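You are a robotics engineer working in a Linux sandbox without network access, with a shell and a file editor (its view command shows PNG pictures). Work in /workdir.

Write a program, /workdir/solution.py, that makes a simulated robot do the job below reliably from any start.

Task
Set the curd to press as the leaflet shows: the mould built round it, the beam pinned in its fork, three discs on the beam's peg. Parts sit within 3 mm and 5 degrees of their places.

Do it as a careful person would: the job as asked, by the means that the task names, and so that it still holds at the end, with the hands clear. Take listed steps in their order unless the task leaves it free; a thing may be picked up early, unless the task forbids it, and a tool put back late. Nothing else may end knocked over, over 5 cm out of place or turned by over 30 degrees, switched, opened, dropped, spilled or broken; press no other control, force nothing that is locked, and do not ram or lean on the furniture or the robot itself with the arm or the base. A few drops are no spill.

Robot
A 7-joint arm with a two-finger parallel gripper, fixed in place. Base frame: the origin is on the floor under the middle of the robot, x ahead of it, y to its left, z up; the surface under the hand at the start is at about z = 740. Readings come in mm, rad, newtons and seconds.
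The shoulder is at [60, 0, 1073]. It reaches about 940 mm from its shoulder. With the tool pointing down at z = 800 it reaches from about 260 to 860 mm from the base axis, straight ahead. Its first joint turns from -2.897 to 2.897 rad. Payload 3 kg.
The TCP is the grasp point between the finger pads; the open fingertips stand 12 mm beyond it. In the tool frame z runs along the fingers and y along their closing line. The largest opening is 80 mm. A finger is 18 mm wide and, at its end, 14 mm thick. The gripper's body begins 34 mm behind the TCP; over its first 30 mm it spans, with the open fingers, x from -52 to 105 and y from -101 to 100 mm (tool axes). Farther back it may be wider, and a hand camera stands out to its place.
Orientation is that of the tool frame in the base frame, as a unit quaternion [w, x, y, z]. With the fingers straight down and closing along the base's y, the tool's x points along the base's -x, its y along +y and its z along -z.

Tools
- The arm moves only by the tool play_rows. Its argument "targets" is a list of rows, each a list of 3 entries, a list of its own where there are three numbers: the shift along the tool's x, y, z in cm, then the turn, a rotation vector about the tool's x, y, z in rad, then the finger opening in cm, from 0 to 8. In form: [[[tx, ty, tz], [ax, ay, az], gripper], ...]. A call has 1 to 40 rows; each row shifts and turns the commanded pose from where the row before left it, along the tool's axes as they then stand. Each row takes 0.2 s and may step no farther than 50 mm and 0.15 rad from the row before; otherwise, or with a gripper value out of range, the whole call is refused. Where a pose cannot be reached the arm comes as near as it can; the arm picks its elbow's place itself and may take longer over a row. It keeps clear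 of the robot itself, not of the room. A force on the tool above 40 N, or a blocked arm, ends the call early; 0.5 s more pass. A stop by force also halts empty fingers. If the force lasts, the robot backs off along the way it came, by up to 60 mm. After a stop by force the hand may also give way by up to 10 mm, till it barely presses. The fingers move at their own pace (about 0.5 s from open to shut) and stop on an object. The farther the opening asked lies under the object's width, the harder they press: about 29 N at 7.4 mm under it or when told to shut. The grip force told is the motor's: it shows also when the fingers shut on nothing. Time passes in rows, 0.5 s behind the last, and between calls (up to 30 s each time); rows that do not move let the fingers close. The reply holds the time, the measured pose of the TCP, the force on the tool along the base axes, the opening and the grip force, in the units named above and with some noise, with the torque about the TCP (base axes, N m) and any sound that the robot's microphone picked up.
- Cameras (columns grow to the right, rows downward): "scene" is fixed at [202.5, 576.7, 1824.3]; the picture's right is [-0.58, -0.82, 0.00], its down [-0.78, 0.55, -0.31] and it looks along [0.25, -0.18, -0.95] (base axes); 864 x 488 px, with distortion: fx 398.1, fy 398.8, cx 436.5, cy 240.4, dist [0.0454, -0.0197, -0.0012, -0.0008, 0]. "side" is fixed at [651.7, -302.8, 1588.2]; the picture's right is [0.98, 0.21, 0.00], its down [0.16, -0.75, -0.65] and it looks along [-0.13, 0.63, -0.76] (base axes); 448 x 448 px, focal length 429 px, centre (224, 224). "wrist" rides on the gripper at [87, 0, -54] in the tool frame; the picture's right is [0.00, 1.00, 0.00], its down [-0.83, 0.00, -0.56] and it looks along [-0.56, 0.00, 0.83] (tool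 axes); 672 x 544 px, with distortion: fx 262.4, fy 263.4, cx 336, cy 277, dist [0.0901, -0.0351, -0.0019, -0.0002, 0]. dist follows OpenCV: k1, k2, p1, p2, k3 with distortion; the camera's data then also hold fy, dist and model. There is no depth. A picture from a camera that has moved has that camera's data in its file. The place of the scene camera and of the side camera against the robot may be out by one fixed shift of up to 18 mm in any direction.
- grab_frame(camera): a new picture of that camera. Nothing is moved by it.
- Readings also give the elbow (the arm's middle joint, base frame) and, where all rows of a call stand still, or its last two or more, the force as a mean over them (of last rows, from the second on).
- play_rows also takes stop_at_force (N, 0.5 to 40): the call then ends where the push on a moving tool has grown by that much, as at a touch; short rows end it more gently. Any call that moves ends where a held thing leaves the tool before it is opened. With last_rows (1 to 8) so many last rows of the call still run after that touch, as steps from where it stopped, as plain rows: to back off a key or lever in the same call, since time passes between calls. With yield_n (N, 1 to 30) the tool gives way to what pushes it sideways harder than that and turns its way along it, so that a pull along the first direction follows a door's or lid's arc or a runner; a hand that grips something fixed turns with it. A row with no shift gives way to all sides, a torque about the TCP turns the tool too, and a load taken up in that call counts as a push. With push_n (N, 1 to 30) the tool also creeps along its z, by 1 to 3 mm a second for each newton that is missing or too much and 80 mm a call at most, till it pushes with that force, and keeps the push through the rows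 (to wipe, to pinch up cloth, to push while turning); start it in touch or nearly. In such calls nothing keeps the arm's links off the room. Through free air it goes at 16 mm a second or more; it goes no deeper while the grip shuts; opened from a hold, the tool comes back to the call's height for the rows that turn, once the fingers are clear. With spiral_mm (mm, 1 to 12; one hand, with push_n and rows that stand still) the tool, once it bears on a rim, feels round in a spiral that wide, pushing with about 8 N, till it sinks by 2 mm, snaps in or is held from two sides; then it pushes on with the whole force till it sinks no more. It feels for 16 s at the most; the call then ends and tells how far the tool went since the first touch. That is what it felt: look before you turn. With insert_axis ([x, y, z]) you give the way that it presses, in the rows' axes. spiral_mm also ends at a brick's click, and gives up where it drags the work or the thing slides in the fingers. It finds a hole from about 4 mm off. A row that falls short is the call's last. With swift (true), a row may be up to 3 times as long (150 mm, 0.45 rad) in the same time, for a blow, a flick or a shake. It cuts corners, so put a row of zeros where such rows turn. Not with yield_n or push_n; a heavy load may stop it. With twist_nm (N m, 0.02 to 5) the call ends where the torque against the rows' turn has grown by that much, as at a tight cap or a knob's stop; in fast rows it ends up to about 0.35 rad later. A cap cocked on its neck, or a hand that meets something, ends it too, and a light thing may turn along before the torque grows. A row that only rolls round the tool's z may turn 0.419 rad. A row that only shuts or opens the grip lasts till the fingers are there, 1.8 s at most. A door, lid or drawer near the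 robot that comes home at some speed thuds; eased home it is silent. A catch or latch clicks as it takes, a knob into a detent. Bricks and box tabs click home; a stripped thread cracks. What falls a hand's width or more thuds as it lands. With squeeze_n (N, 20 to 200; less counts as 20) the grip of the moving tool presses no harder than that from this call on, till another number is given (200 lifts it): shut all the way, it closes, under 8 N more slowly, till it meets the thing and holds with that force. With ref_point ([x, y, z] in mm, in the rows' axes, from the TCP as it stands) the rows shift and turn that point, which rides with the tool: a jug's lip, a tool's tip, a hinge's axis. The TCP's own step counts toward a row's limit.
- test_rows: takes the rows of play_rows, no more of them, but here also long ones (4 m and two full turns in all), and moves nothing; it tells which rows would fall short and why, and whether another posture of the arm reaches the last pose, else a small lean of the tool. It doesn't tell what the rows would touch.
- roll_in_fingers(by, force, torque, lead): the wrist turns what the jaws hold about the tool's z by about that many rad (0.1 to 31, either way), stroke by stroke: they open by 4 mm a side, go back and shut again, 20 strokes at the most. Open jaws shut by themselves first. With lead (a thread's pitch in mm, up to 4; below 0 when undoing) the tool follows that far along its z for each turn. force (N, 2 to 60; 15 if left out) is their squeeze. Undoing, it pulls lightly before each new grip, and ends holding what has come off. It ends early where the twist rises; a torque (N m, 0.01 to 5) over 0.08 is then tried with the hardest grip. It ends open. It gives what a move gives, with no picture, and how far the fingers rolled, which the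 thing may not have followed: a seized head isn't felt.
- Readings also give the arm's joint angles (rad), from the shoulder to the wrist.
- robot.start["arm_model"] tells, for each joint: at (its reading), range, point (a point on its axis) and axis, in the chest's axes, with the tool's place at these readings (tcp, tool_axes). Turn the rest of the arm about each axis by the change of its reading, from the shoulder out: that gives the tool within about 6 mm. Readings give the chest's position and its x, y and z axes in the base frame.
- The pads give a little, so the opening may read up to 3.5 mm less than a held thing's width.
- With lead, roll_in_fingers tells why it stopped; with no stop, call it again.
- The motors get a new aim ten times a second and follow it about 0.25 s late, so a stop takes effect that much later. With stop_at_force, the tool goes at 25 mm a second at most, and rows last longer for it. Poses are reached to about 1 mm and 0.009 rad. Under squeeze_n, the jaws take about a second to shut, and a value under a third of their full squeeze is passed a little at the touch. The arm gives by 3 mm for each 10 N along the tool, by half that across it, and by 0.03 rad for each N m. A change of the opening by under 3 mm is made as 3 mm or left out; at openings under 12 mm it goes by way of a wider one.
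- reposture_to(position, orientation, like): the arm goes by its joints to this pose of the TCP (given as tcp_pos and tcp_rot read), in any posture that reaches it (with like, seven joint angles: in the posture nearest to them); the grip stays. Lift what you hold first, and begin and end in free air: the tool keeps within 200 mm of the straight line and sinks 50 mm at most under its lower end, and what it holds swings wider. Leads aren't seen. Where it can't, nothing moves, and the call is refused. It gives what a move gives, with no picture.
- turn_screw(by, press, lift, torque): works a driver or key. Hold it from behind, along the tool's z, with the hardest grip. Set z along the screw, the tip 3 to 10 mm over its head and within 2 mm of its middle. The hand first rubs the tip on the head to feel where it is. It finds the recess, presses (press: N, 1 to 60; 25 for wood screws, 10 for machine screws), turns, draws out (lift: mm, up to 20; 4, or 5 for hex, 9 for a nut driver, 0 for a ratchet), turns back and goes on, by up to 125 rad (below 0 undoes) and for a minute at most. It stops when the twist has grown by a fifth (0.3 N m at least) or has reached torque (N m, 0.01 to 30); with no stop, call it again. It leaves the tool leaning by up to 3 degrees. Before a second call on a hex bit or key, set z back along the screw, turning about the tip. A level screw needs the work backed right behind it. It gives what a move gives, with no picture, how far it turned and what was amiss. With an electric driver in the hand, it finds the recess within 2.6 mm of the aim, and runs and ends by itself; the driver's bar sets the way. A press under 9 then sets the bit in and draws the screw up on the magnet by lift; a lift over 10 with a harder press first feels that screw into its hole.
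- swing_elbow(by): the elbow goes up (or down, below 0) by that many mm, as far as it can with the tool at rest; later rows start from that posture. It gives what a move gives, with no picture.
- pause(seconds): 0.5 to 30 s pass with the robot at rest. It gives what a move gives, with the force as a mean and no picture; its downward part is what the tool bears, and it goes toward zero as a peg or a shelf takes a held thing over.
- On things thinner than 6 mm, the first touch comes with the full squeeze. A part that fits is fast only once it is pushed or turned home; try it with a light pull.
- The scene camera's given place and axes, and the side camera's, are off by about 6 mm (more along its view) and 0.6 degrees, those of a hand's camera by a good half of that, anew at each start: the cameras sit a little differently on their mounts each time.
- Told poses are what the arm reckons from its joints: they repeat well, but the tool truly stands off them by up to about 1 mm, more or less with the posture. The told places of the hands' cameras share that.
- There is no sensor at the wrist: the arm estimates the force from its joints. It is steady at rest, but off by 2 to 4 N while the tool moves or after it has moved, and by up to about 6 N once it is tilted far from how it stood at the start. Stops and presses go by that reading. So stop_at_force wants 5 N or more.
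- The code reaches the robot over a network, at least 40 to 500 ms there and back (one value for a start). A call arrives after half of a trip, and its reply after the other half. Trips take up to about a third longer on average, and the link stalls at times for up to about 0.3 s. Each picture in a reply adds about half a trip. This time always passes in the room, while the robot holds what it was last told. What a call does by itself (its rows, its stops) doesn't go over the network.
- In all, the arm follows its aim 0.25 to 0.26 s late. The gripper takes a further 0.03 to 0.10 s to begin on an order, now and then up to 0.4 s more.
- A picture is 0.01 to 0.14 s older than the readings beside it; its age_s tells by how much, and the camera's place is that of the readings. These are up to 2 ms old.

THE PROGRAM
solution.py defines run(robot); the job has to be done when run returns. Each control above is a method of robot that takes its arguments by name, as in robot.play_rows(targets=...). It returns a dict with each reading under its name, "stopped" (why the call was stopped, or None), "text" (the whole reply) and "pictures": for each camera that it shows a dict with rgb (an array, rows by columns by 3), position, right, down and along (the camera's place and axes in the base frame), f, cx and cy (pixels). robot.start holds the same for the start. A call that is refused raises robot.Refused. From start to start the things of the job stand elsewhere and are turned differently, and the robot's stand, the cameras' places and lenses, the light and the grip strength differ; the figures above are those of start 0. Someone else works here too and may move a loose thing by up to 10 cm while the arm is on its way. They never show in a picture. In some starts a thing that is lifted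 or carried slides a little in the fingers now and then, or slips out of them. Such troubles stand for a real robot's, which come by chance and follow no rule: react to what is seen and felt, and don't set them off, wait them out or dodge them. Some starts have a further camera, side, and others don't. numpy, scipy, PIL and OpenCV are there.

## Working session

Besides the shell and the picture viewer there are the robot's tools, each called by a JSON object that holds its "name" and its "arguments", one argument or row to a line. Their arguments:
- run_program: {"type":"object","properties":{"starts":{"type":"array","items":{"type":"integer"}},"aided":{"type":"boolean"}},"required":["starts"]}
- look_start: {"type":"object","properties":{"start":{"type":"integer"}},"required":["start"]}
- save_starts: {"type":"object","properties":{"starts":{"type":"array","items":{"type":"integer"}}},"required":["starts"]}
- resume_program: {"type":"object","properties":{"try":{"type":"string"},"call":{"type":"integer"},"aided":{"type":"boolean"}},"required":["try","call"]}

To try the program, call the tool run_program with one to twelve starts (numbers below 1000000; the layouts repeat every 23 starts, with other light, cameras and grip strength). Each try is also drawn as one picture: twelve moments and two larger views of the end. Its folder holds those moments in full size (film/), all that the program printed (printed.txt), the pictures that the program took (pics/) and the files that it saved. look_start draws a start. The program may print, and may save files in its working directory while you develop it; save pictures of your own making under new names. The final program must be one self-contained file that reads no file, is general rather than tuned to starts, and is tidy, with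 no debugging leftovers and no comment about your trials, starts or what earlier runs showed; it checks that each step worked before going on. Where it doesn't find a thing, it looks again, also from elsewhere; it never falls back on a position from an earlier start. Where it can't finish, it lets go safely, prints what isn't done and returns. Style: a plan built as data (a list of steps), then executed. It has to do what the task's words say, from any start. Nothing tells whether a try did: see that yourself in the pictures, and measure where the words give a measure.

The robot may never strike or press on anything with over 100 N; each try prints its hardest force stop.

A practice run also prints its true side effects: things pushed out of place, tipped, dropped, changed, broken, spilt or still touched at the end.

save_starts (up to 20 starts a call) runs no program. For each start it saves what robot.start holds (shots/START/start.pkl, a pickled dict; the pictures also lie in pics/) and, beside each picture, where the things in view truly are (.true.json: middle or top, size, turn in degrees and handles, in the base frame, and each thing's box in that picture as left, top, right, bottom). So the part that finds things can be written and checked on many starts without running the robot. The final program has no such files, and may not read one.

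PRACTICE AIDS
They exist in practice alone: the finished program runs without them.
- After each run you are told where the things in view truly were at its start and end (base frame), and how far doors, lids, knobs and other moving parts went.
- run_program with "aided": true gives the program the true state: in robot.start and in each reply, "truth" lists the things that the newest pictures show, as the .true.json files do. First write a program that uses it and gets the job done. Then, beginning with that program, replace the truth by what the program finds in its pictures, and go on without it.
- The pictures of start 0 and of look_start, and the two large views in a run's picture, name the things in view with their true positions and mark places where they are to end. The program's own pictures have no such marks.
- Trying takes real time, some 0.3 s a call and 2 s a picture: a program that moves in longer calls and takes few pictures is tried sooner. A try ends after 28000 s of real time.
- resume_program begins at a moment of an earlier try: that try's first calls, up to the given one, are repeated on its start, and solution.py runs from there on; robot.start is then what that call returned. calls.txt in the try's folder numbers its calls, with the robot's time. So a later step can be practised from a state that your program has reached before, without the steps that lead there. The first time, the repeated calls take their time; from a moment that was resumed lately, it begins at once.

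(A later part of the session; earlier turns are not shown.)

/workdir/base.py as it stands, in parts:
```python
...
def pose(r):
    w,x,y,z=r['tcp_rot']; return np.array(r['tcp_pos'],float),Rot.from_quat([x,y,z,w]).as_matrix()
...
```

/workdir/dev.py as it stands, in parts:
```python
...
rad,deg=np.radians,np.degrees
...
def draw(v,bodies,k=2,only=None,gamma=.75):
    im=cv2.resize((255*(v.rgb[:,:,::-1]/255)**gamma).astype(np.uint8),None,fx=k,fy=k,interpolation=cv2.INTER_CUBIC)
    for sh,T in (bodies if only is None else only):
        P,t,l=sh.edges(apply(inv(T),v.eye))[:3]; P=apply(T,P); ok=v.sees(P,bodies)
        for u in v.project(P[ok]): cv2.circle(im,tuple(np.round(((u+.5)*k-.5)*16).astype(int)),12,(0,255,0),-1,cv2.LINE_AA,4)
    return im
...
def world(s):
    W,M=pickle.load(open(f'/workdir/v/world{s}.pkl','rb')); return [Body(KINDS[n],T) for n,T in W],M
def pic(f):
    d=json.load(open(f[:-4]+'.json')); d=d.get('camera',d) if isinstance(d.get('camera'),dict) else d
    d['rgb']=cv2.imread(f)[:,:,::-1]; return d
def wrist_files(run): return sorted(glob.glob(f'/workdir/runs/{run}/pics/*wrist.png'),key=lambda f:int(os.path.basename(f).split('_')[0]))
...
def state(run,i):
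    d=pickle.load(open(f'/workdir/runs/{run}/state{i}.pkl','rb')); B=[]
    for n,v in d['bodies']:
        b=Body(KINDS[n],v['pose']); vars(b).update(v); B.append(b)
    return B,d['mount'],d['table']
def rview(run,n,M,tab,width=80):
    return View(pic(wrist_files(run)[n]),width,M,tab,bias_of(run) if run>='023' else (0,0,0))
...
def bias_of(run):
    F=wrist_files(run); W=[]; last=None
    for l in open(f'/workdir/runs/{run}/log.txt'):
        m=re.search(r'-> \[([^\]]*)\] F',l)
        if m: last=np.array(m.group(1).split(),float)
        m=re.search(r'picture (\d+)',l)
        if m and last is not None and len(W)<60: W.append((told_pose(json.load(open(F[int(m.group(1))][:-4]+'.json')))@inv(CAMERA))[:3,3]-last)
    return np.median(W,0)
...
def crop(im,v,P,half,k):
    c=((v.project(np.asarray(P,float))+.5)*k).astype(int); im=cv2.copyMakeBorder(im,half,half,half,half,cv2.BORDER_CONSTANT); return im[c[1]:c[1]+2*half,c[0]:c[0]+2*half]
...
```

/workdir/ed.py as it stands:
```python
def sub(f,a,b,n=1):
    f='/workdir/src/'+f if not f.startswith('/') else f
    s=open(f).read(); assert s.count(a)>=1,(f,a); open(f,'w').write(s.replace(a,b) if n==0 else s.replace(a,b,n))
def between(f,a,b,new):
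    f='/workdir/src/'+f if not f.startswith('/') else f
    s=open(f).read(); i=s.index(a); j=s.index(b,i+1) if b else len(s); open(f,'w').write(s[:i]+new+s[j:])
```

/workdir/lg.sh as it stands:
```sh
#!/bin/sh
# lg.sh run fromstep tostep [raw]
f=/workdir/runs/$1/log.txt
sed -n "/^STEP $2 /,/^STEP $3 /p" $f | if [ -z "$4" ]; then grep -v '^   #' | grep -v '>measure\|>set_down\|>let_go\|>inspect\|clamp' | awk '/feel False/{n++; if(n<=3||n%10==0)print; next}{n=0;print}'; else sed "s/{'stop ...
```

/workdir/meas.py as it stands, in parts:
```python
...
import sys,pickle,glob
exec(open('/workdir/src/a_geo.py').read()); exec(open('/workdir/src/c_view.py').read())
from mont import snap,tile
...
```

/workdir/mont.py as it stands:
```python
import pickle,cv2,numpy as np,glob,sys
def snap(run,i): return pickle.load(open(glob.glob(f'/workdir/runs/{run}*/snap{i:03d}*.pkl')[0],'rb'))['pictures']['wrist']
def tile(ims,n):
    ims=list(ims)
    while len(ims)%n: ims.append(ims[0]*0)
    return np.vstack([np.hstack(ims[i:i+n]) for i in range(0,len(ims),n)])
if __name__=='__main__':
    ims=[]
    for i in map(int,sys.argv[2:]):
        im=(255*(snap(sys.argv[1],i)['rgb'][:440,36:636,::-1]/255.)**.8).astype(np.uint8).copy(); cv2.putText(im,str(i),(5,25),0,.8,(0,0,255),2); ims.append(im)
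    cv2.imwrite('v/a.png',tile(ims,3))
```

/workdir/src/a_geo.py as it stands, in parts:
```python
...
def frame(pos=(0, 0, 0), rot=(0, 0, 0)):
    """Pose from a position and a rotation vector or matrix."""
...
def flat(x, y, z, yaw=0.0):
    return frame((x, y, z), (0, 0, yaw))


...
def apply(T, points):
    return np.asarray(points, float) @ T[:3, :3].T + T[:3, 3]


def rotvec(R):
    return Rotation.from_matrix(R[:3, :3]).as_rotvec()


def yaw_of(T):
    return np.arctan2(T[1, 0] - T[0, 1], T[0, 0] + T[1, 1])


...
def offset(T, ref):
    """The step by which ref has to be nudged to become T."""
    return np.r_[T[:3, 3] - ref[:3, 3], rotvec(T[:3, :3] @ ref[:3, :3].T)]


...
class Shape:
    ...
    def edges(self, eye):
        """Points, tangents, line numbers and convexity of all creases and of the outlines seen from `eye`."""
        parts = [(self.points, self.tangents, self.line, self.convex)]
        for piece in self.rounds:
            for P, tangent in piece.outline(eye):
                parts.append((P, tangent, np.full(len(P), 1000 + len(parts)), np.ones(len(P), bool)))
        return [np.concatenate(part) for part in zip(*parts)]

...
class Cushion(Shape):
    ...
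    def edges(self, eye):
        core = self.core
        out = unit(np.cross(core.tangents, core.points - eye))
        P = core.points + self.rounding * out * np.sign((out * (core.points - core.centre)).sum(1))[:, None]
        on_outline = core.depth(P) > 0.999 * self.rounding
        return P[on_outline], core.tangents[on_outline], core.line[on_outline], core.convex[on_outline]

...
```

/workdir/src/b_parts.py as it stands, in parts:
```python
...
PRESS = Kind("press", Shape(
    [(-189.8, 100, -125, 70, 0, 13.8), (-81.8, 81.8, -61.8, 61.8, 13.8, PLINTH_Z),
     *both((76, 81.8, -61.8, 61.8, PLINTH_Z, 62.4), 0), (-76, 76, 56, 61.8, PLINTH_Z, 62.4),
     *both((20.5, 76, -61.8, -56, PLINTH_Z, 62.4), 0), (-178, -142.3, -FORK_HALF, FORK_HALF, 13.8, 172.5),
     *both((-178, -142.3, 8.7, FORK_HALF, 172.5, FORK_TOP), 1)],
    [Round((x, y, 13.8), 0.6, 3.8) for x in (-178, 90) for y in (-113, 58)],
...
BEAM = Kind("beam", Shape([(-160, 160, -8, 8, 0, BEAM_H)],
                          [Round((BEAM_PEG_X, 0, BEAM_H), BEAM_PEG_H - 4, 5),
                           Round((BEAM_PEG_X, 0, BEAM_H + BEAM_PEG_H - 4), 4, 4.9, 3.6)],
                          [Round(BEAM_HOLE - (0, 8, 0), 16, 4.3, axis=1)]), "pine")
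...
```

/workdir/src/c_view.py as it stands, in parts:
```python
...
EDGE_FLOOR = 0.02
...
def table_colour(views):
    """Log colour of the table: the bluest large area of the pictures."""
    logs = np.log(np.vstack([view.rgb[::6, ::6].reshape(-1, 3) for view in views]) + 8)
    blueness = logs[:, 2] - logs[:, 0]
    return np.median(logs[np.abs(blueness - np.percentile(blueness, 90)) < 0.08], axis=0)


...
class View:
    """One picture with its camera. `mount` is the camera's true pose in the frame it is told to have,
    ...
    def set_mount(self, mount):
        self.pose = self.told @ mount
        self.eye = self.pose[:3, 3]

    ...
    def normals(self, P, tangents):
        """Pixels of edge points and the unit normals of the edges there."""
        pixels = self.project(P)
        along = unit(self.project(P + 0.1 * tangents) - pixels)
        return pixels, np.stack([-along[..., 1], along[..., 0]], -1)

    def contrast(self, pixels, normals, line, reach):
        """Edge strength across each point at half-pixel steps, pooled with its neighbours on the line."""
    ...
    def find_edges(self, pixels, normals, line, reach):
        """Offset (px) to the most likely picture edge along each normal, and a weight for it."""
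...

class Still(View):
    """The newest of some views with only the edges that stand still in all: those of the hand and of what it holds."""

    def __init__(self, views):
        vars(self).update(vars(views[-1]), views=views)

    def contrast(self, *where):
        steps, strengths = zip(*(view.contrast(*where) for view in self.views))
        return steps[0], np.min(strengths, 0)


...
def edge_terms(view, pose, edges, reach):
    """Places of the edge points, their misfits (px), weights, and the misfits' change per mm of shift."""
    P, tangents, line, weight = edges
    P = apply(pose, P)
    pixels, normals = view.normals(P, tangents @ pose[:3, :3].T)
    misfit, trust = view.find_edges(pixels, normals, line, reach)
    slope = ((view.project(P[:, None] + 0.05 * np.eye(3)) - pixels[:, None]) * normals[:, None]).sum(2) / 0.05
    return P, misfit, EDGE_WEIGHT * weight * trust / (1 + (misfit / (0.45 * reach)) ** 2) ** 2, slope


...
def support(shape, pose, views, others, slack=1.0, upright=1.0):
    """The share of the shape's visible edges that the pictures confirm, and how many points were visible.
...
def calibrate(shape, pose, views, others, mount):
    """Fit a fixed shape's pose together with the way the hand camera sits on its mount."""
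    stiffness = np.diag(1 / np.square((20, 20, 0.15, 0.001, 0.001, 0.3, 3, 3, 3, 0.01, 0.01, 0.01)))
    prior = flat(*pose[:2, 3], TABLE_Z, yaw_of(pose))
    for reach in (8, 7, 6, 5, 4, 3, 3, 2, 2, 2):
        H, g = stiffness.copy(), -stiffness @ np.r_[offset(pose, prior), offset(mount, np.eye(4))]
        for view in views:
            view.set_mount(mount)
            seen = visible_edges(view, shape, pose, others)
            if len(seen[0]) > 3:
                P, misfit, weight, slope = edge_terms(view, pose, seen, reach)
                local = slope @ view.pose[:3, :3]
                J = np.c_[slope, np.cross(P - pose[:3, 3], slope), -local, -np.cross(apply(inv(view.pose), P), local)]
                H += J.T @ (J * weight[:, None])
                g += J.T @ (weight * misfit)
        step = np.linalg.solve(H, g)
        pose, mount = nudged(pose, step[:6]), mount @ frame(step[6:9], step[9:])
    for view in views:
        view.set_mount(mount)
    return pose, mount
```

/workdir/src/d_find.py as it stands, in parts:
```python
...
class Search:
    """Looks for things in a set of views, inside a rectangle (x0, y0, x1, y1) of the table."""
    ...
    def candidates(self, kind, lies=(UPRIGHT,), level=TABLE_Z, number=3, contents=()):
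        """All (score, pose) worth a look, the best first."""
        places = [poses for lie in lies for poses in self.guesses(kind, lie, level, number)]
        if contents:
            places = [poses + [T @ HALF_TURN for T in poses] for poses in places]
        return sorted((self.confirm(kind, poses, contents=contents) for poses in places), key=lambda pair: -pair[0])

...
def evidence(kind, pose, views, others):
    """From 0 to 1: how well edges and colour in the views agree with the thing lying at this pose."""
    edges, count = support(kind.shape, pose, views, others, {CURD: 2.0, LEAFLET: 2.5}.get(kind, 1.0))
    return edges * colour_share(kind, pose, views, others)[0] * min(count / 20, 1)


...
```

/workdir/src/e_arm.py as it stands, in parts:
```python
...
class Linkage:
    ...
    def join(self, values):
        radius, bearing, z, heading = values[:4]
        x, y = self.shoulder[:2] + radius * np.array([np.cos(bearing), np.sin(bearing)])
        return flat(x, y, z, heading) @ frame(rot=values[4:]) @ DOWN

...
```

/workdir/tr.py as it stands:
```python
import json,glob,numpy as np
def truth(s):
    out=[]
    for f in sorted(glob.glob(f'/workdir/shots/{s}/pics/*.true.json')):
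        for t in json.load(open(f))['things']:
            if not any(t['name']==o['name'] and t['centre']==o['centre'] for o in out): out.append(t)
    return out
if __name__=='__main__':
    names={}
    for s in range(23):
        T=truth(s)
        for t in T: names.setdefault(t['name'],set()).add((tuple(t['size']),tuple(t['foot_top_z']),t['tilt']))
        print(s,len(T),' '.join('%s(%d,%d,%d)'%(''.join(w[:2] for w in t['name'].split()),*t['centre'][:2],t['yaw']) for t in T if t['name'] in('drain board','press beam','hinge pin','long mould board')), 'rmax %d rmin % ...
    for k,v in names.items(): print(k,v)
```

View /workdir/v/a.png

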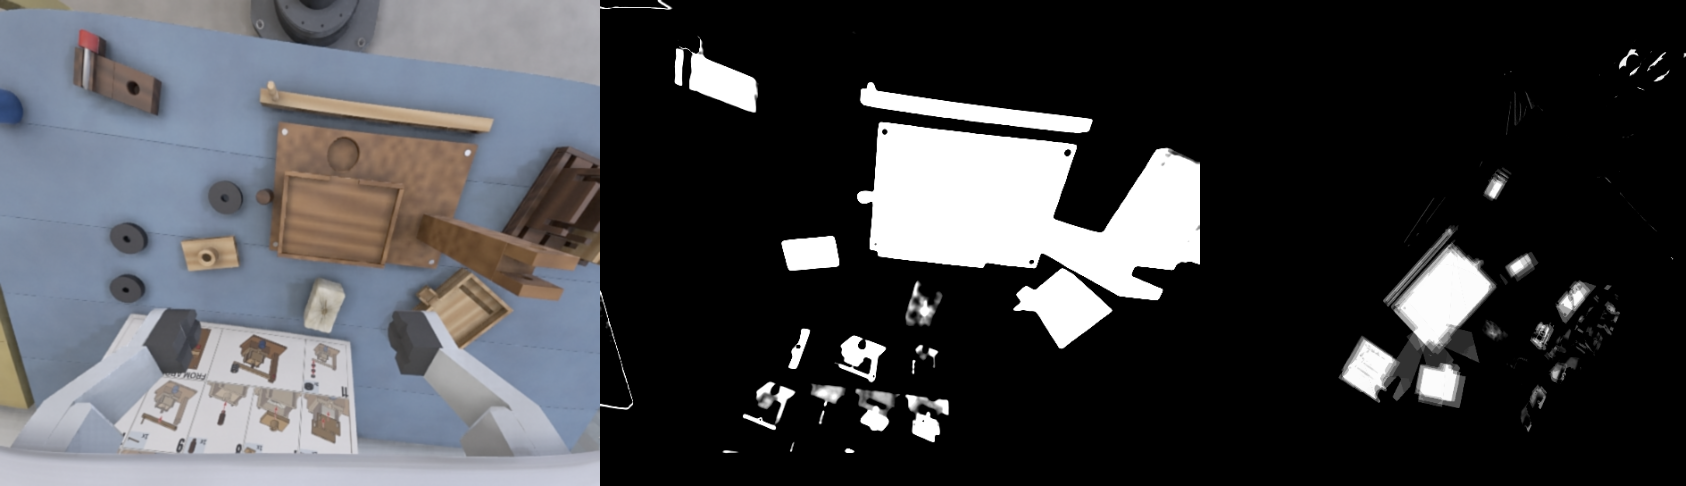

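```bash
cd /workdir && cat > /tmp/p34.py <<'E'
from dev import *
run='024_start34'; F=wrist_files(run); b=bias_of(run)
V=[View(pic(f),80,None,None,b) for f in F[1:11]]; tab=table_colour(V)
for v in V: v.table=tab
T=flat(402,498,740,rad(-44.3)); P,M=calibrate(PRESS.shape,T,V,[],np.eye(4))
ims=[crop(draw(v,[(PRESS.shape,P)],2),v,apply(P,(-45,-28,40)),330,2) for v in (V[2],V[7])]
cv2.imwrite('v/a.png',np.hstack(ims))
for k in range(4):
    print(P[:3,3].round(1),deg(yaw_of(P)).round(1),support(PRESS.shape,P,V,[])[0].round(2),offset(M,np.eye(4)).round(3),[round(support(PRESS.shape,P,[v],[])[0],2) for v in V]); P,M=calibrate(PRESS.shape,P,V,[],M)
for dx,dy in((-6,0),(6,0),(0,6),(0,-6)):
    P,M=calibrate(PRESS.shape,T@flat(dx,dy,0),V,[],np.eye(4)); print(P[:3,3].round(1),deg(yaw_of(P)).round(1),support(PRESS.shape,P,V,[])[0].round(2),offset(M,np.eye(4)).round(3))
print(world(11)[0][0].pose[:3,3])
E
rm -f v/a.png; ./py /tmp/p34.py
```

```text
[399.  496.9 740. ] -45.6 0.54 [-0.064 -1.881  2.7   -0.01  -0.001  0.001] [np.float64(0.21), np.float64(0.36), np.float64(0.19), np.float64(0.43), np.float64(0.18), 0.0, np.float64(0.91), np.float64(0.97), np.float64(0.84), np.float64(0.83)]
[397.3 496.9 740. ] -45.5 0.6 [-0.469 -1.039  3.768 -0.012  0.003 -0.002] [np.float64(0.35), np.float64(0.32), np.float64(0.28), np.float64(0.5), np.float64(0.31), np.float64(0.0), np.float64(0.93), np.float64(0.97), np.float64(0.95), np.float64(0.89)]
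[396.3 498.2 740. ] -45.4 0.63 [-2.245  0.54   4.056 -0.012  0.006 -0.005] [np.float64(0.47), np.float64(0.46), np.float64(0.45), np.float64(0.24), np.float64(0.34), 0.0, np.float64(0.91), np.float64(0.97), np.float64(0.93), np.float64(0.89)]
[392.5 498.5 740. ] -45.0 0.94 [ 1.535  3.451  4.8   -0.014  0.001 -0.01 ] [np.float64(0.91), np.float64(0.94), np.float64(0.98), np.float64(0.92), np.float64(0.92), 0.0, np.float64(0.94), np.float64(0.98), np.float64(0.94), np.float64(0.9)]
[397.6 499.4 740. ] -45.1 0.41 [ 1.142 -1.111 -0.796 -0.01  -0.005  0.002]
[403.  494.6 740. ] -44.3 0.3 [ 2.614  0.541  0.841 -0.003 -0.003 -0.002]
[403.6 498.4 740. ] -44.8 0.36 [-0.624 -2.329  0.717 -0.004  0.     0.   ]
[396.3 497.4 740. ] -45.0 0.52 [-3.981  5.292  2.426  0.001  0.013 -0.007]
[391.81441414 497.28965647 739.97823504]
```

View /workdir/v/a.png

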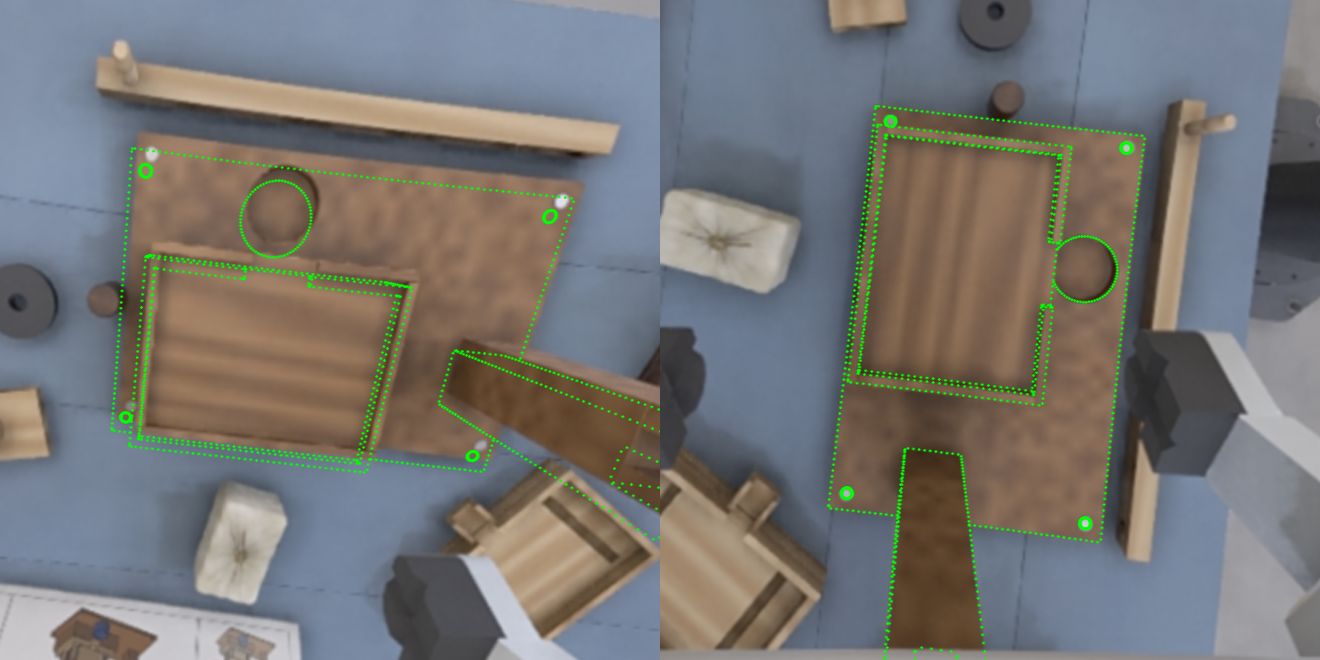

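```bash
cd /workdir && cat > /tmp/e12.py <<'E'
import sys; sys.path.insert(0,'/workdir')
from ed import *
sub('c_view.py',"""

class Still(View):""",'''
    def find_shift(self, pixels, normals, line, reach):
        """Offsets and weights for the one shift of all points that puts the most of them on picture edges."""
        steps, strength = self.contrast(pixels, normals, line, 1.5 * reach)
        offsets = (np.indices((2 * reach + 1,) * 2).reshape(2, -1).T - reach) @ normals.T
        trust = np.minimum(strength / (3 * EDGE_FLOOR), 1)[np.arange(len(line)), np.searchsorted(steps, offsets - 0.25)]
        return offsets[trust.sum(1).argmax()], trust[trust.sum(1).argmax()]


class Still(View):''')
sub('c_view.py',"    misfit, trust = view.find_edges(pixels, normals, line, reach)\n    slope","    misfit, trust = (view.find_shift if reach > 10 else view.find_edges)(pixels, normals, line, reach)\n    slope")
sub('c_view.py',"for reach in (8, 7, 6, 5, 4, 3, 3, 2, 2, 2):","for reach in (20, 20, 14, 6, 5, 4, 3, 3, 2, 2, 2):")
E
python3 /tmp/e12.py; cat > /tmp/cal.py <<'E'
from dev import *
part=int(sys.argv[1]); rng=np.random.default_rng(part); runs=sorted(os.path.basename(r) for r in glob.glob('runs/02[34]_*'))[part::2]
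for run in runs:
    F=wrist_files(run); b=bias_of(run); out=[]; t0=time.time()
    for k in range(3):
        E=frame(rng.normal(0,3,3),rng.normal(0,.007,3)) if k else np.eye(4)
        V=[View(pic(f),80,None,None,b) for f in F[1:11]]; tab=table_colour(V)
        for v in V: v.table=tab; v.told=v.told@E; v.set_mount(np.eye(4))
        eyes=np.array([v.eye[:2] for v in V]); S=Search(V,(*(eyes.min(0)-450),*(eyes.max(0)+450)),[]); r=[]
        for s,T in S.candidates(PRESS,number=2):
            P,M=calibrate(PRESS.shape,T,V,[],np.eye(4)); e=evidence(PRESS,P,V,[]); r.append('%.2f>%.2f'%(s,e))
            if e>.6: break
        out.append(' '.join(r)+' (%.0fmm %.1f)'%(np.linalg.norm(M[:3,3]),deg(np.linalg.norm(rotvec(M)))))
    print(run,'%.0fs'%(time.time()-t0),' | '.join(out),flush=True)
E
(./py /tmp/cal.py 0 > /tmp/a.txt 2>&1 & ./py /tmp/cal.py 1 > /tmp/b.txt 2>&1; wait; cat /tmp/a.txt /tmp/b.txt)
```

```text
023_start10 15s 0.50>0.93 (6mm 0.3) | 0.49>0.93 (5mm 0.4) | 0.44>0.93 (8mm 0.4)
023_start13 17s 0.56>0.92 (3mm 0.4) | 0.44>0.92 (9mm 0.4) | 0.47>0.92 (1mm 0.6)
023_start6 18s 0.49>0.94 (5mm 0.3) | 0.89>0.94 (3mm 0.6) | 0.57>0.94 (7mm 0.4)
024_start10 16s 0.50>0.93 (6mm 0.3) | 0.44>0.93 (6mm 1.2) | 0.59>0.93 (5mm 1.1)
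024_start25 17s 0.43>0.94 (8mm 0.4) | 0.49>0.94 (8mm 0.4) | 0.34>0.94 (9mm 0.9)
024_start30 17s 0.67>0.91 (3mm 0.2) | 0.43>0.91 (8mm 0.5) | 0.35>0.91 (9mm 1.1)
024_start34 18s 0.31>0.94 (6mm 1.0) | 0.36>0.94 (6mm 1.0) | 0.47>0.94 (5mm 0.6)
024_start41 16s 0.65>0.93 (4mm 0.1) | 0.45>0.93 (5mm 0.9) | 0.51>0.93 (8mm 0.6)
024_start45 17s 0.56>0.94 (3mm 0.5) | 0.43>0.93 (5mm 0.9) | 0.61>0.93 (2mm 0.6)
023_start12 16s 0.71>0.94 (3mm 0.3) | 0.57>0.94 (3mm 0.4) | 0.59>0.94 (3mm 0.3)
023_start5 16s 0.65>0.94 (5mm 0.1) | 0.49>0.94 (4mm 0.3) | 0.63>0.94 (6mm 0.6)
023_start9 18s 0.40>0.93 (13mm 0.3) | 0.32>0.36 0.13>0.14 (19mm 2.0) | 0.38>0.93 (15mm 0.7)
024_start24 20s 0.51>0.93 (1mm 0.4) | 0.35>0.39 0.15>0.20 (3mm 1.5) | 0.54>0.93 (4mm 0.5)
024_start26 16s 0.43>0.91 (8mm 0.7) | 0.45>0.91 (8mm 0.7) | 0.43>0.91 (7mm 0.6)
024_start31 16s 0.70>0.89 (1mm 0.4) | 0.38>0.89 (4mm 0.8) | 0.39>0.89 (7mm 0.5)
024_start40 15s 0.42>0.90 (6mm 0.2) | 0.39>0.90 (6mm 0.9) | 0.39>0.90 (8mm 0.9)
024_start44 18s 0.61>0.94 (5mm 0.3) | 0.53>0.94 (8mm 0.4) | 0.35>0.93 (6mm 0.9)
024_start5 15s 0.68>0.94 (6mm 0.1) | 0.68>0.94 (3mm 0.5) | 0.44>0.94 (8mm 0.8)
```

```bash
cd /workdir && W=170 ./lg.sh 024_start45 9 10 | head -70
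```

```text
STEP 9 beam into the fork after call 378
 direct cost 0.2 grip [-85.   0.  16.] lean -0 open 26.0
 >take beam 
 <measure [347.4 337.4 740.6 yaw 135.7 tilt 0.1] ev 0.97
 <measure [346.7 338.2 740.5 yaw 135.7 tilt 0.0] ev 0.85
    TRUTH press beam [349.0, 336.0, 870.0] -45.0 0
 check_hand True 0.97 still 0.97 change (-0.2 -0.2 1.5 | -0.0 -0.2 0.1) skew@tool (0.0 0.0 0.0 | 0.0 0.0 0.0)
    TRUTH press beam [485.0, 476.0, 1009.0] 135.0 0
 check_hand False 0.86 still 0.86 change (-0.0 -0.0 0.1 | -0.0 0.0 0.0) skew@tool (0.0 0.0 0.0 | 0.0 0.0 0.0)
    TRUTH press beam [486.0, 476.0, 1028.0] 135.0 0
 check_hand True 0.88 still 0.86 change (-0.0 0.1 0.4 | 0.0 0.0 0.0) skew@tool (0.0 0.0 0.0 | 0.0 0.0 0.0)
    TRUTH press beam [486.0, 475.0, 990.0] 135.0 0
 check_hand True 0.89 still 0.87 change (0.0 0.0 0.0 | 0.0 0.0 0.0) skew@tool (-0.3 -0.9 -0.2 | 0.1 -0.2 -0.1)
  feel True part [-15.0 0.2 192.3 yaw -0.0 tilt 0.3]
  feel True part [-15.5 -0.2 172.0 yaw -0.0 tilt 0.2]
    TRUTH press beam [486.0, 476.0, 948.0] 135.0 0
  judge beam False True ev 0.91 miss (-1.9 1.2 -0.9 | 0.2 0.1 0.1) views 3
  judge beam False True ev 0.89 miss (-2.4 1.6 -0.4 | -0.1 0.1 0.0) views 5
 <inspect built False
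 direct cost 0.2 grip [-85.   0.  16.] lean 0 open 26.0
 >take beam 
 <measure [485.4 474.7 912.5 yaw -45.0 tilt 0.2] ev 0.95
 <measure [485.7 474.6 912.5 yaw -45.0 tilt 0.2] ev 0.87
    TRUTH press beam [484.0, 477.0, 998.0] 135.0 0
 check_hand False 0.89 still 0.89 change (-0.0 -0.0 0.6 | -0.0 -0.0 0.2) skew@tool (0.0 0.0 0.0 | 0.0 0.0 0.0)
    TRUTH press beam [485.0, 476.0, 1017.0] 135.0 0
 check_hand True 0.85 still 0.86 change (-0.0 -0.0 -0.0 | -0.0 -0.0 0.1) skew@tool (0.0 0.0 0.0 | 0.0 0.0 0.0)
    TRUTH press beam [485.0, 474.0, 1010.0] 135.0 0
 check_hand True 0.88 still 0.85 change (-0.0 0.0 0.0 | 0.0 0.0 0.1) skew@tool (0.0 0.0 0.0 | 0.0 0.0 0.0)
 check_hand True 0.89 still 0.87 change (-0.0 0.0 0.0 | 0.0 -0.0 0.0) skew@tool (-0.2 -1.1 0.0 | 0.1 -0.2 -0.1)
  feel True part [-15.4 0.5 192.9 yaw 0.1 tilt 0.2]
  feel True part [-15.5 0.9 172.3 yaw 0.1 tilt 0.2]
  judge beam False True ev 0.92 miss (-1.0 1.9 -0.8 | 0.3 0.0 0.2) views 3
  judge beam False True ev 0.90 miss (-1.6 2.3 -0.4 | 0.1 -0.0 0.1) views 5
 <inspect built False
 direct cost 0.2 grip [-85.   0.  16.] lean -0 open 26.0
 >take beam 
 <measure [486.4 475.1 912.5 yaw -44.9 tilt 0.0] ev 0.96
 <measure [486.3 475.6 912.5 yaw -44.9 tilt 0.0] ev 0.87
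 TROUBLE the fingers met something beside the beam
 >recover
 >find beam  
 >fallen beam 
 <fallen 0.70 [474.9 485.9 912.2 yaw 135.2 tilt 0.6]
 <find True [474.9 485.9 912.2 yaw 135.2 tilt 0.6]
 direct cost 0.2 grip [-85.   0.  16.] lean 0 open 26.0
 >take beam 
 <measure [472.8 487.8 912.1 yaw 135.0 tilt 0.6] ev 0.96
 <measure [469.1 491.5 912.1 yaw 135.0 tilt 0.6] ev 0.95
 check_hand False 0.85 still 0.85 change (0.0 -0.1 0.5 | -0.0 0.0 0.1) skew@tool (0.0 0.0 0.0 | 0.0 0.0 0.0)
 check_hand True 0.82 still 0.84 change (0.0 -0.0 -0.0 | -0.0 0.0 0.1) skew@tool (0.0 0.0 0.0 | 0.0 0.0 0.0)
    TRUTH press beam [472.0, 488.0, 1010.0] -45.0 0
 check_hand True 0.75 still 0.75 change (-0.0 0.0 -0.0 | 0.0 -0.0 0.0) skew@tool (0.0 0.0 0.0 | 0.0 0.0 0.0)
    TRUTH press beam [472.0, 488.0, 990.0] -45.0 0
 check_hand True 0.77 still 0.76 change (-0.0 0.0 0.1 | 0.0 0.0 0.0) skew@tool (-0.3 -0.8 0.0 | 0.1 -0.2 -0.1)
  feel True part [-15.3 0.5 192.3 yaw 0.2 tilt 0.2]
  feel True part [-15.2 0.8 172.3 yaw 0.2 tilt 0.2]
    TRUTH press beam [472.0, 490.0, 948.0] -45.0 0
  judge beam False True ev 0.90 miss (-0.8 0.6 -0.8 | -0.0 0.1 0.2) views 3
 <inspect built True
STEP 10 hinge pin through fork and beam after call 503
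```

```bash
cd /workdir && W=200 ./lg.sh 024_start45 9 10 raw | grep -n "picture\|measure \|TROUBLE\|S7\|>take\|fallen" | cut -c1-170 | head -60
```

```text
3: >take beam 
7:   #382 picture 106
8: >measure beam 
9: <measure [347.4 337.4 740.6 yaw 135.7 tilt 0.1] ev 0.97
11:   #384 picture 107
12: >measure beam 
13: <measure [346.7 338.2 740.5 yaw 135.7 tilt 0.0] ev 0.85
15:   #386 t834 play 8 S7 -> [407.6 278.3 756.2] F[ 0.7 -2.8 -0.6] w26.2 g0 
20:   #390 picture 108
24:   #392 picture 109
28:   #394 picture 110
32:   #396 picture 111
45:   #403 picture 112
48:   #405 picture 113
50:   #407 picture 114
53:   #409 picture 115
57:   #413 picture 116
61: >take beam 
65:   #417 picture 117
66: >measure beam 
67: <measure [485.4 474.7 912.5 yaw -45.0 tilt 0.2] ev 0.95
69:   #419 picture 118
70: >measure beam 
71: <measure [485.7 474.6 912.5 yaw -45.0 tilt 0.2] ev 0.87
73:   #421 t911 play 8 S7 -> [425.9 535.  936.6] F[1.8 0.5 0.7] w26.2 g0 stop 8: F 
74:   #422 t912 play 3 S7 -> [425.4 534.5 928.4] F[-0.5 -1.9 -0.8] w26.2 g0 
79:   #426 picture 119
83:   #428 picture 120
87:   #430 picture 121
91:   #432 picture 122
103:   #439 picture 123
105:   #441 picture 124
107:   #443 picture 125
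110:   #445 picture 126
114:   #449 picture 127
118: >take beam 
122:   #453 picture 128
123: >measure beam 
124: <measure [486.4 475.1 912.5 yaw -44.9 tilt 0.0] ev 0.96
126:   #455 picture 129
127: >measure beam 
128: <measure [486.3 475.6 912.5 yaw -44.9 tilt 0.0] ev 0.87
130:   #457 t982 play 8 S7 -> [426.9 536.2 936.9] F[ 1.  -1.1  1.2] w25.6 g0 stop 8: F 
131:   #458 t984 play 3 S7 -> [427.3 536.2 936.5] F[ 1.2 -0.7 -0.2] w25.6 g0 stop 3: F 
132: TROUBLE the fingers met something beside the beam
139:   #463 picture 130
141:   #465 picture 131
143:   #467 picture 132
145:   #469 picture 133
147:   #471 picture 134
149:   #473 picture 135
150: >fallen beam 
151: <fallen 0.70 [474.9 485.9 912.2 yaw 135.2 tilt 0.6]
154: >take beam 
158:   #477 picture 136
159: >measure beam 
160: <measure [472.8 487.8 912.1 yaw 135.0 tilt 0.6] ev 0.96
162:   #479 picture 137
163: >measure beam 
164: <measure [469.1 491.5 912.1 yaw 135.0 tilt 0.6] ev 0.95
```

```bash
cd /workdir && cat > /tmp/b45.py <<'E'
from dev import *
run='024_start45'; B,M,tab=state(run,9); b=[x for x in B if x.kind is BEAM][0]; print(B[0].pose[:3,3],b.pose[:3,3],deg(yaw_of(b.pose)))
ims=[]
for n,T in ((106,flat(347.4,337.4,740.6,rad(135.7))),(107,flat(346.7,338.2,740.5,rad(135.7))),(128,flat(486.4,475.1,912.5,rad(-44.9))),(129,flat(486.3,475.6,912.5,rad(-44.9)))):
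    v=rview(run,n,M,tab,26); b.pose=T; ims.append(draw(v,B,1,[b]))
cv2.imwrite('v/a.png',np.vstack([np.hstack(ims[:2]),np.hstack(ims[2:])]))
E
rm -f v/a.png; ./py /tmp/b45.py
```

```text
[498.29820711 461.6127167  740.13029775] [350.88572792 335.33846889 740.63925303] 135.6027774779172
```

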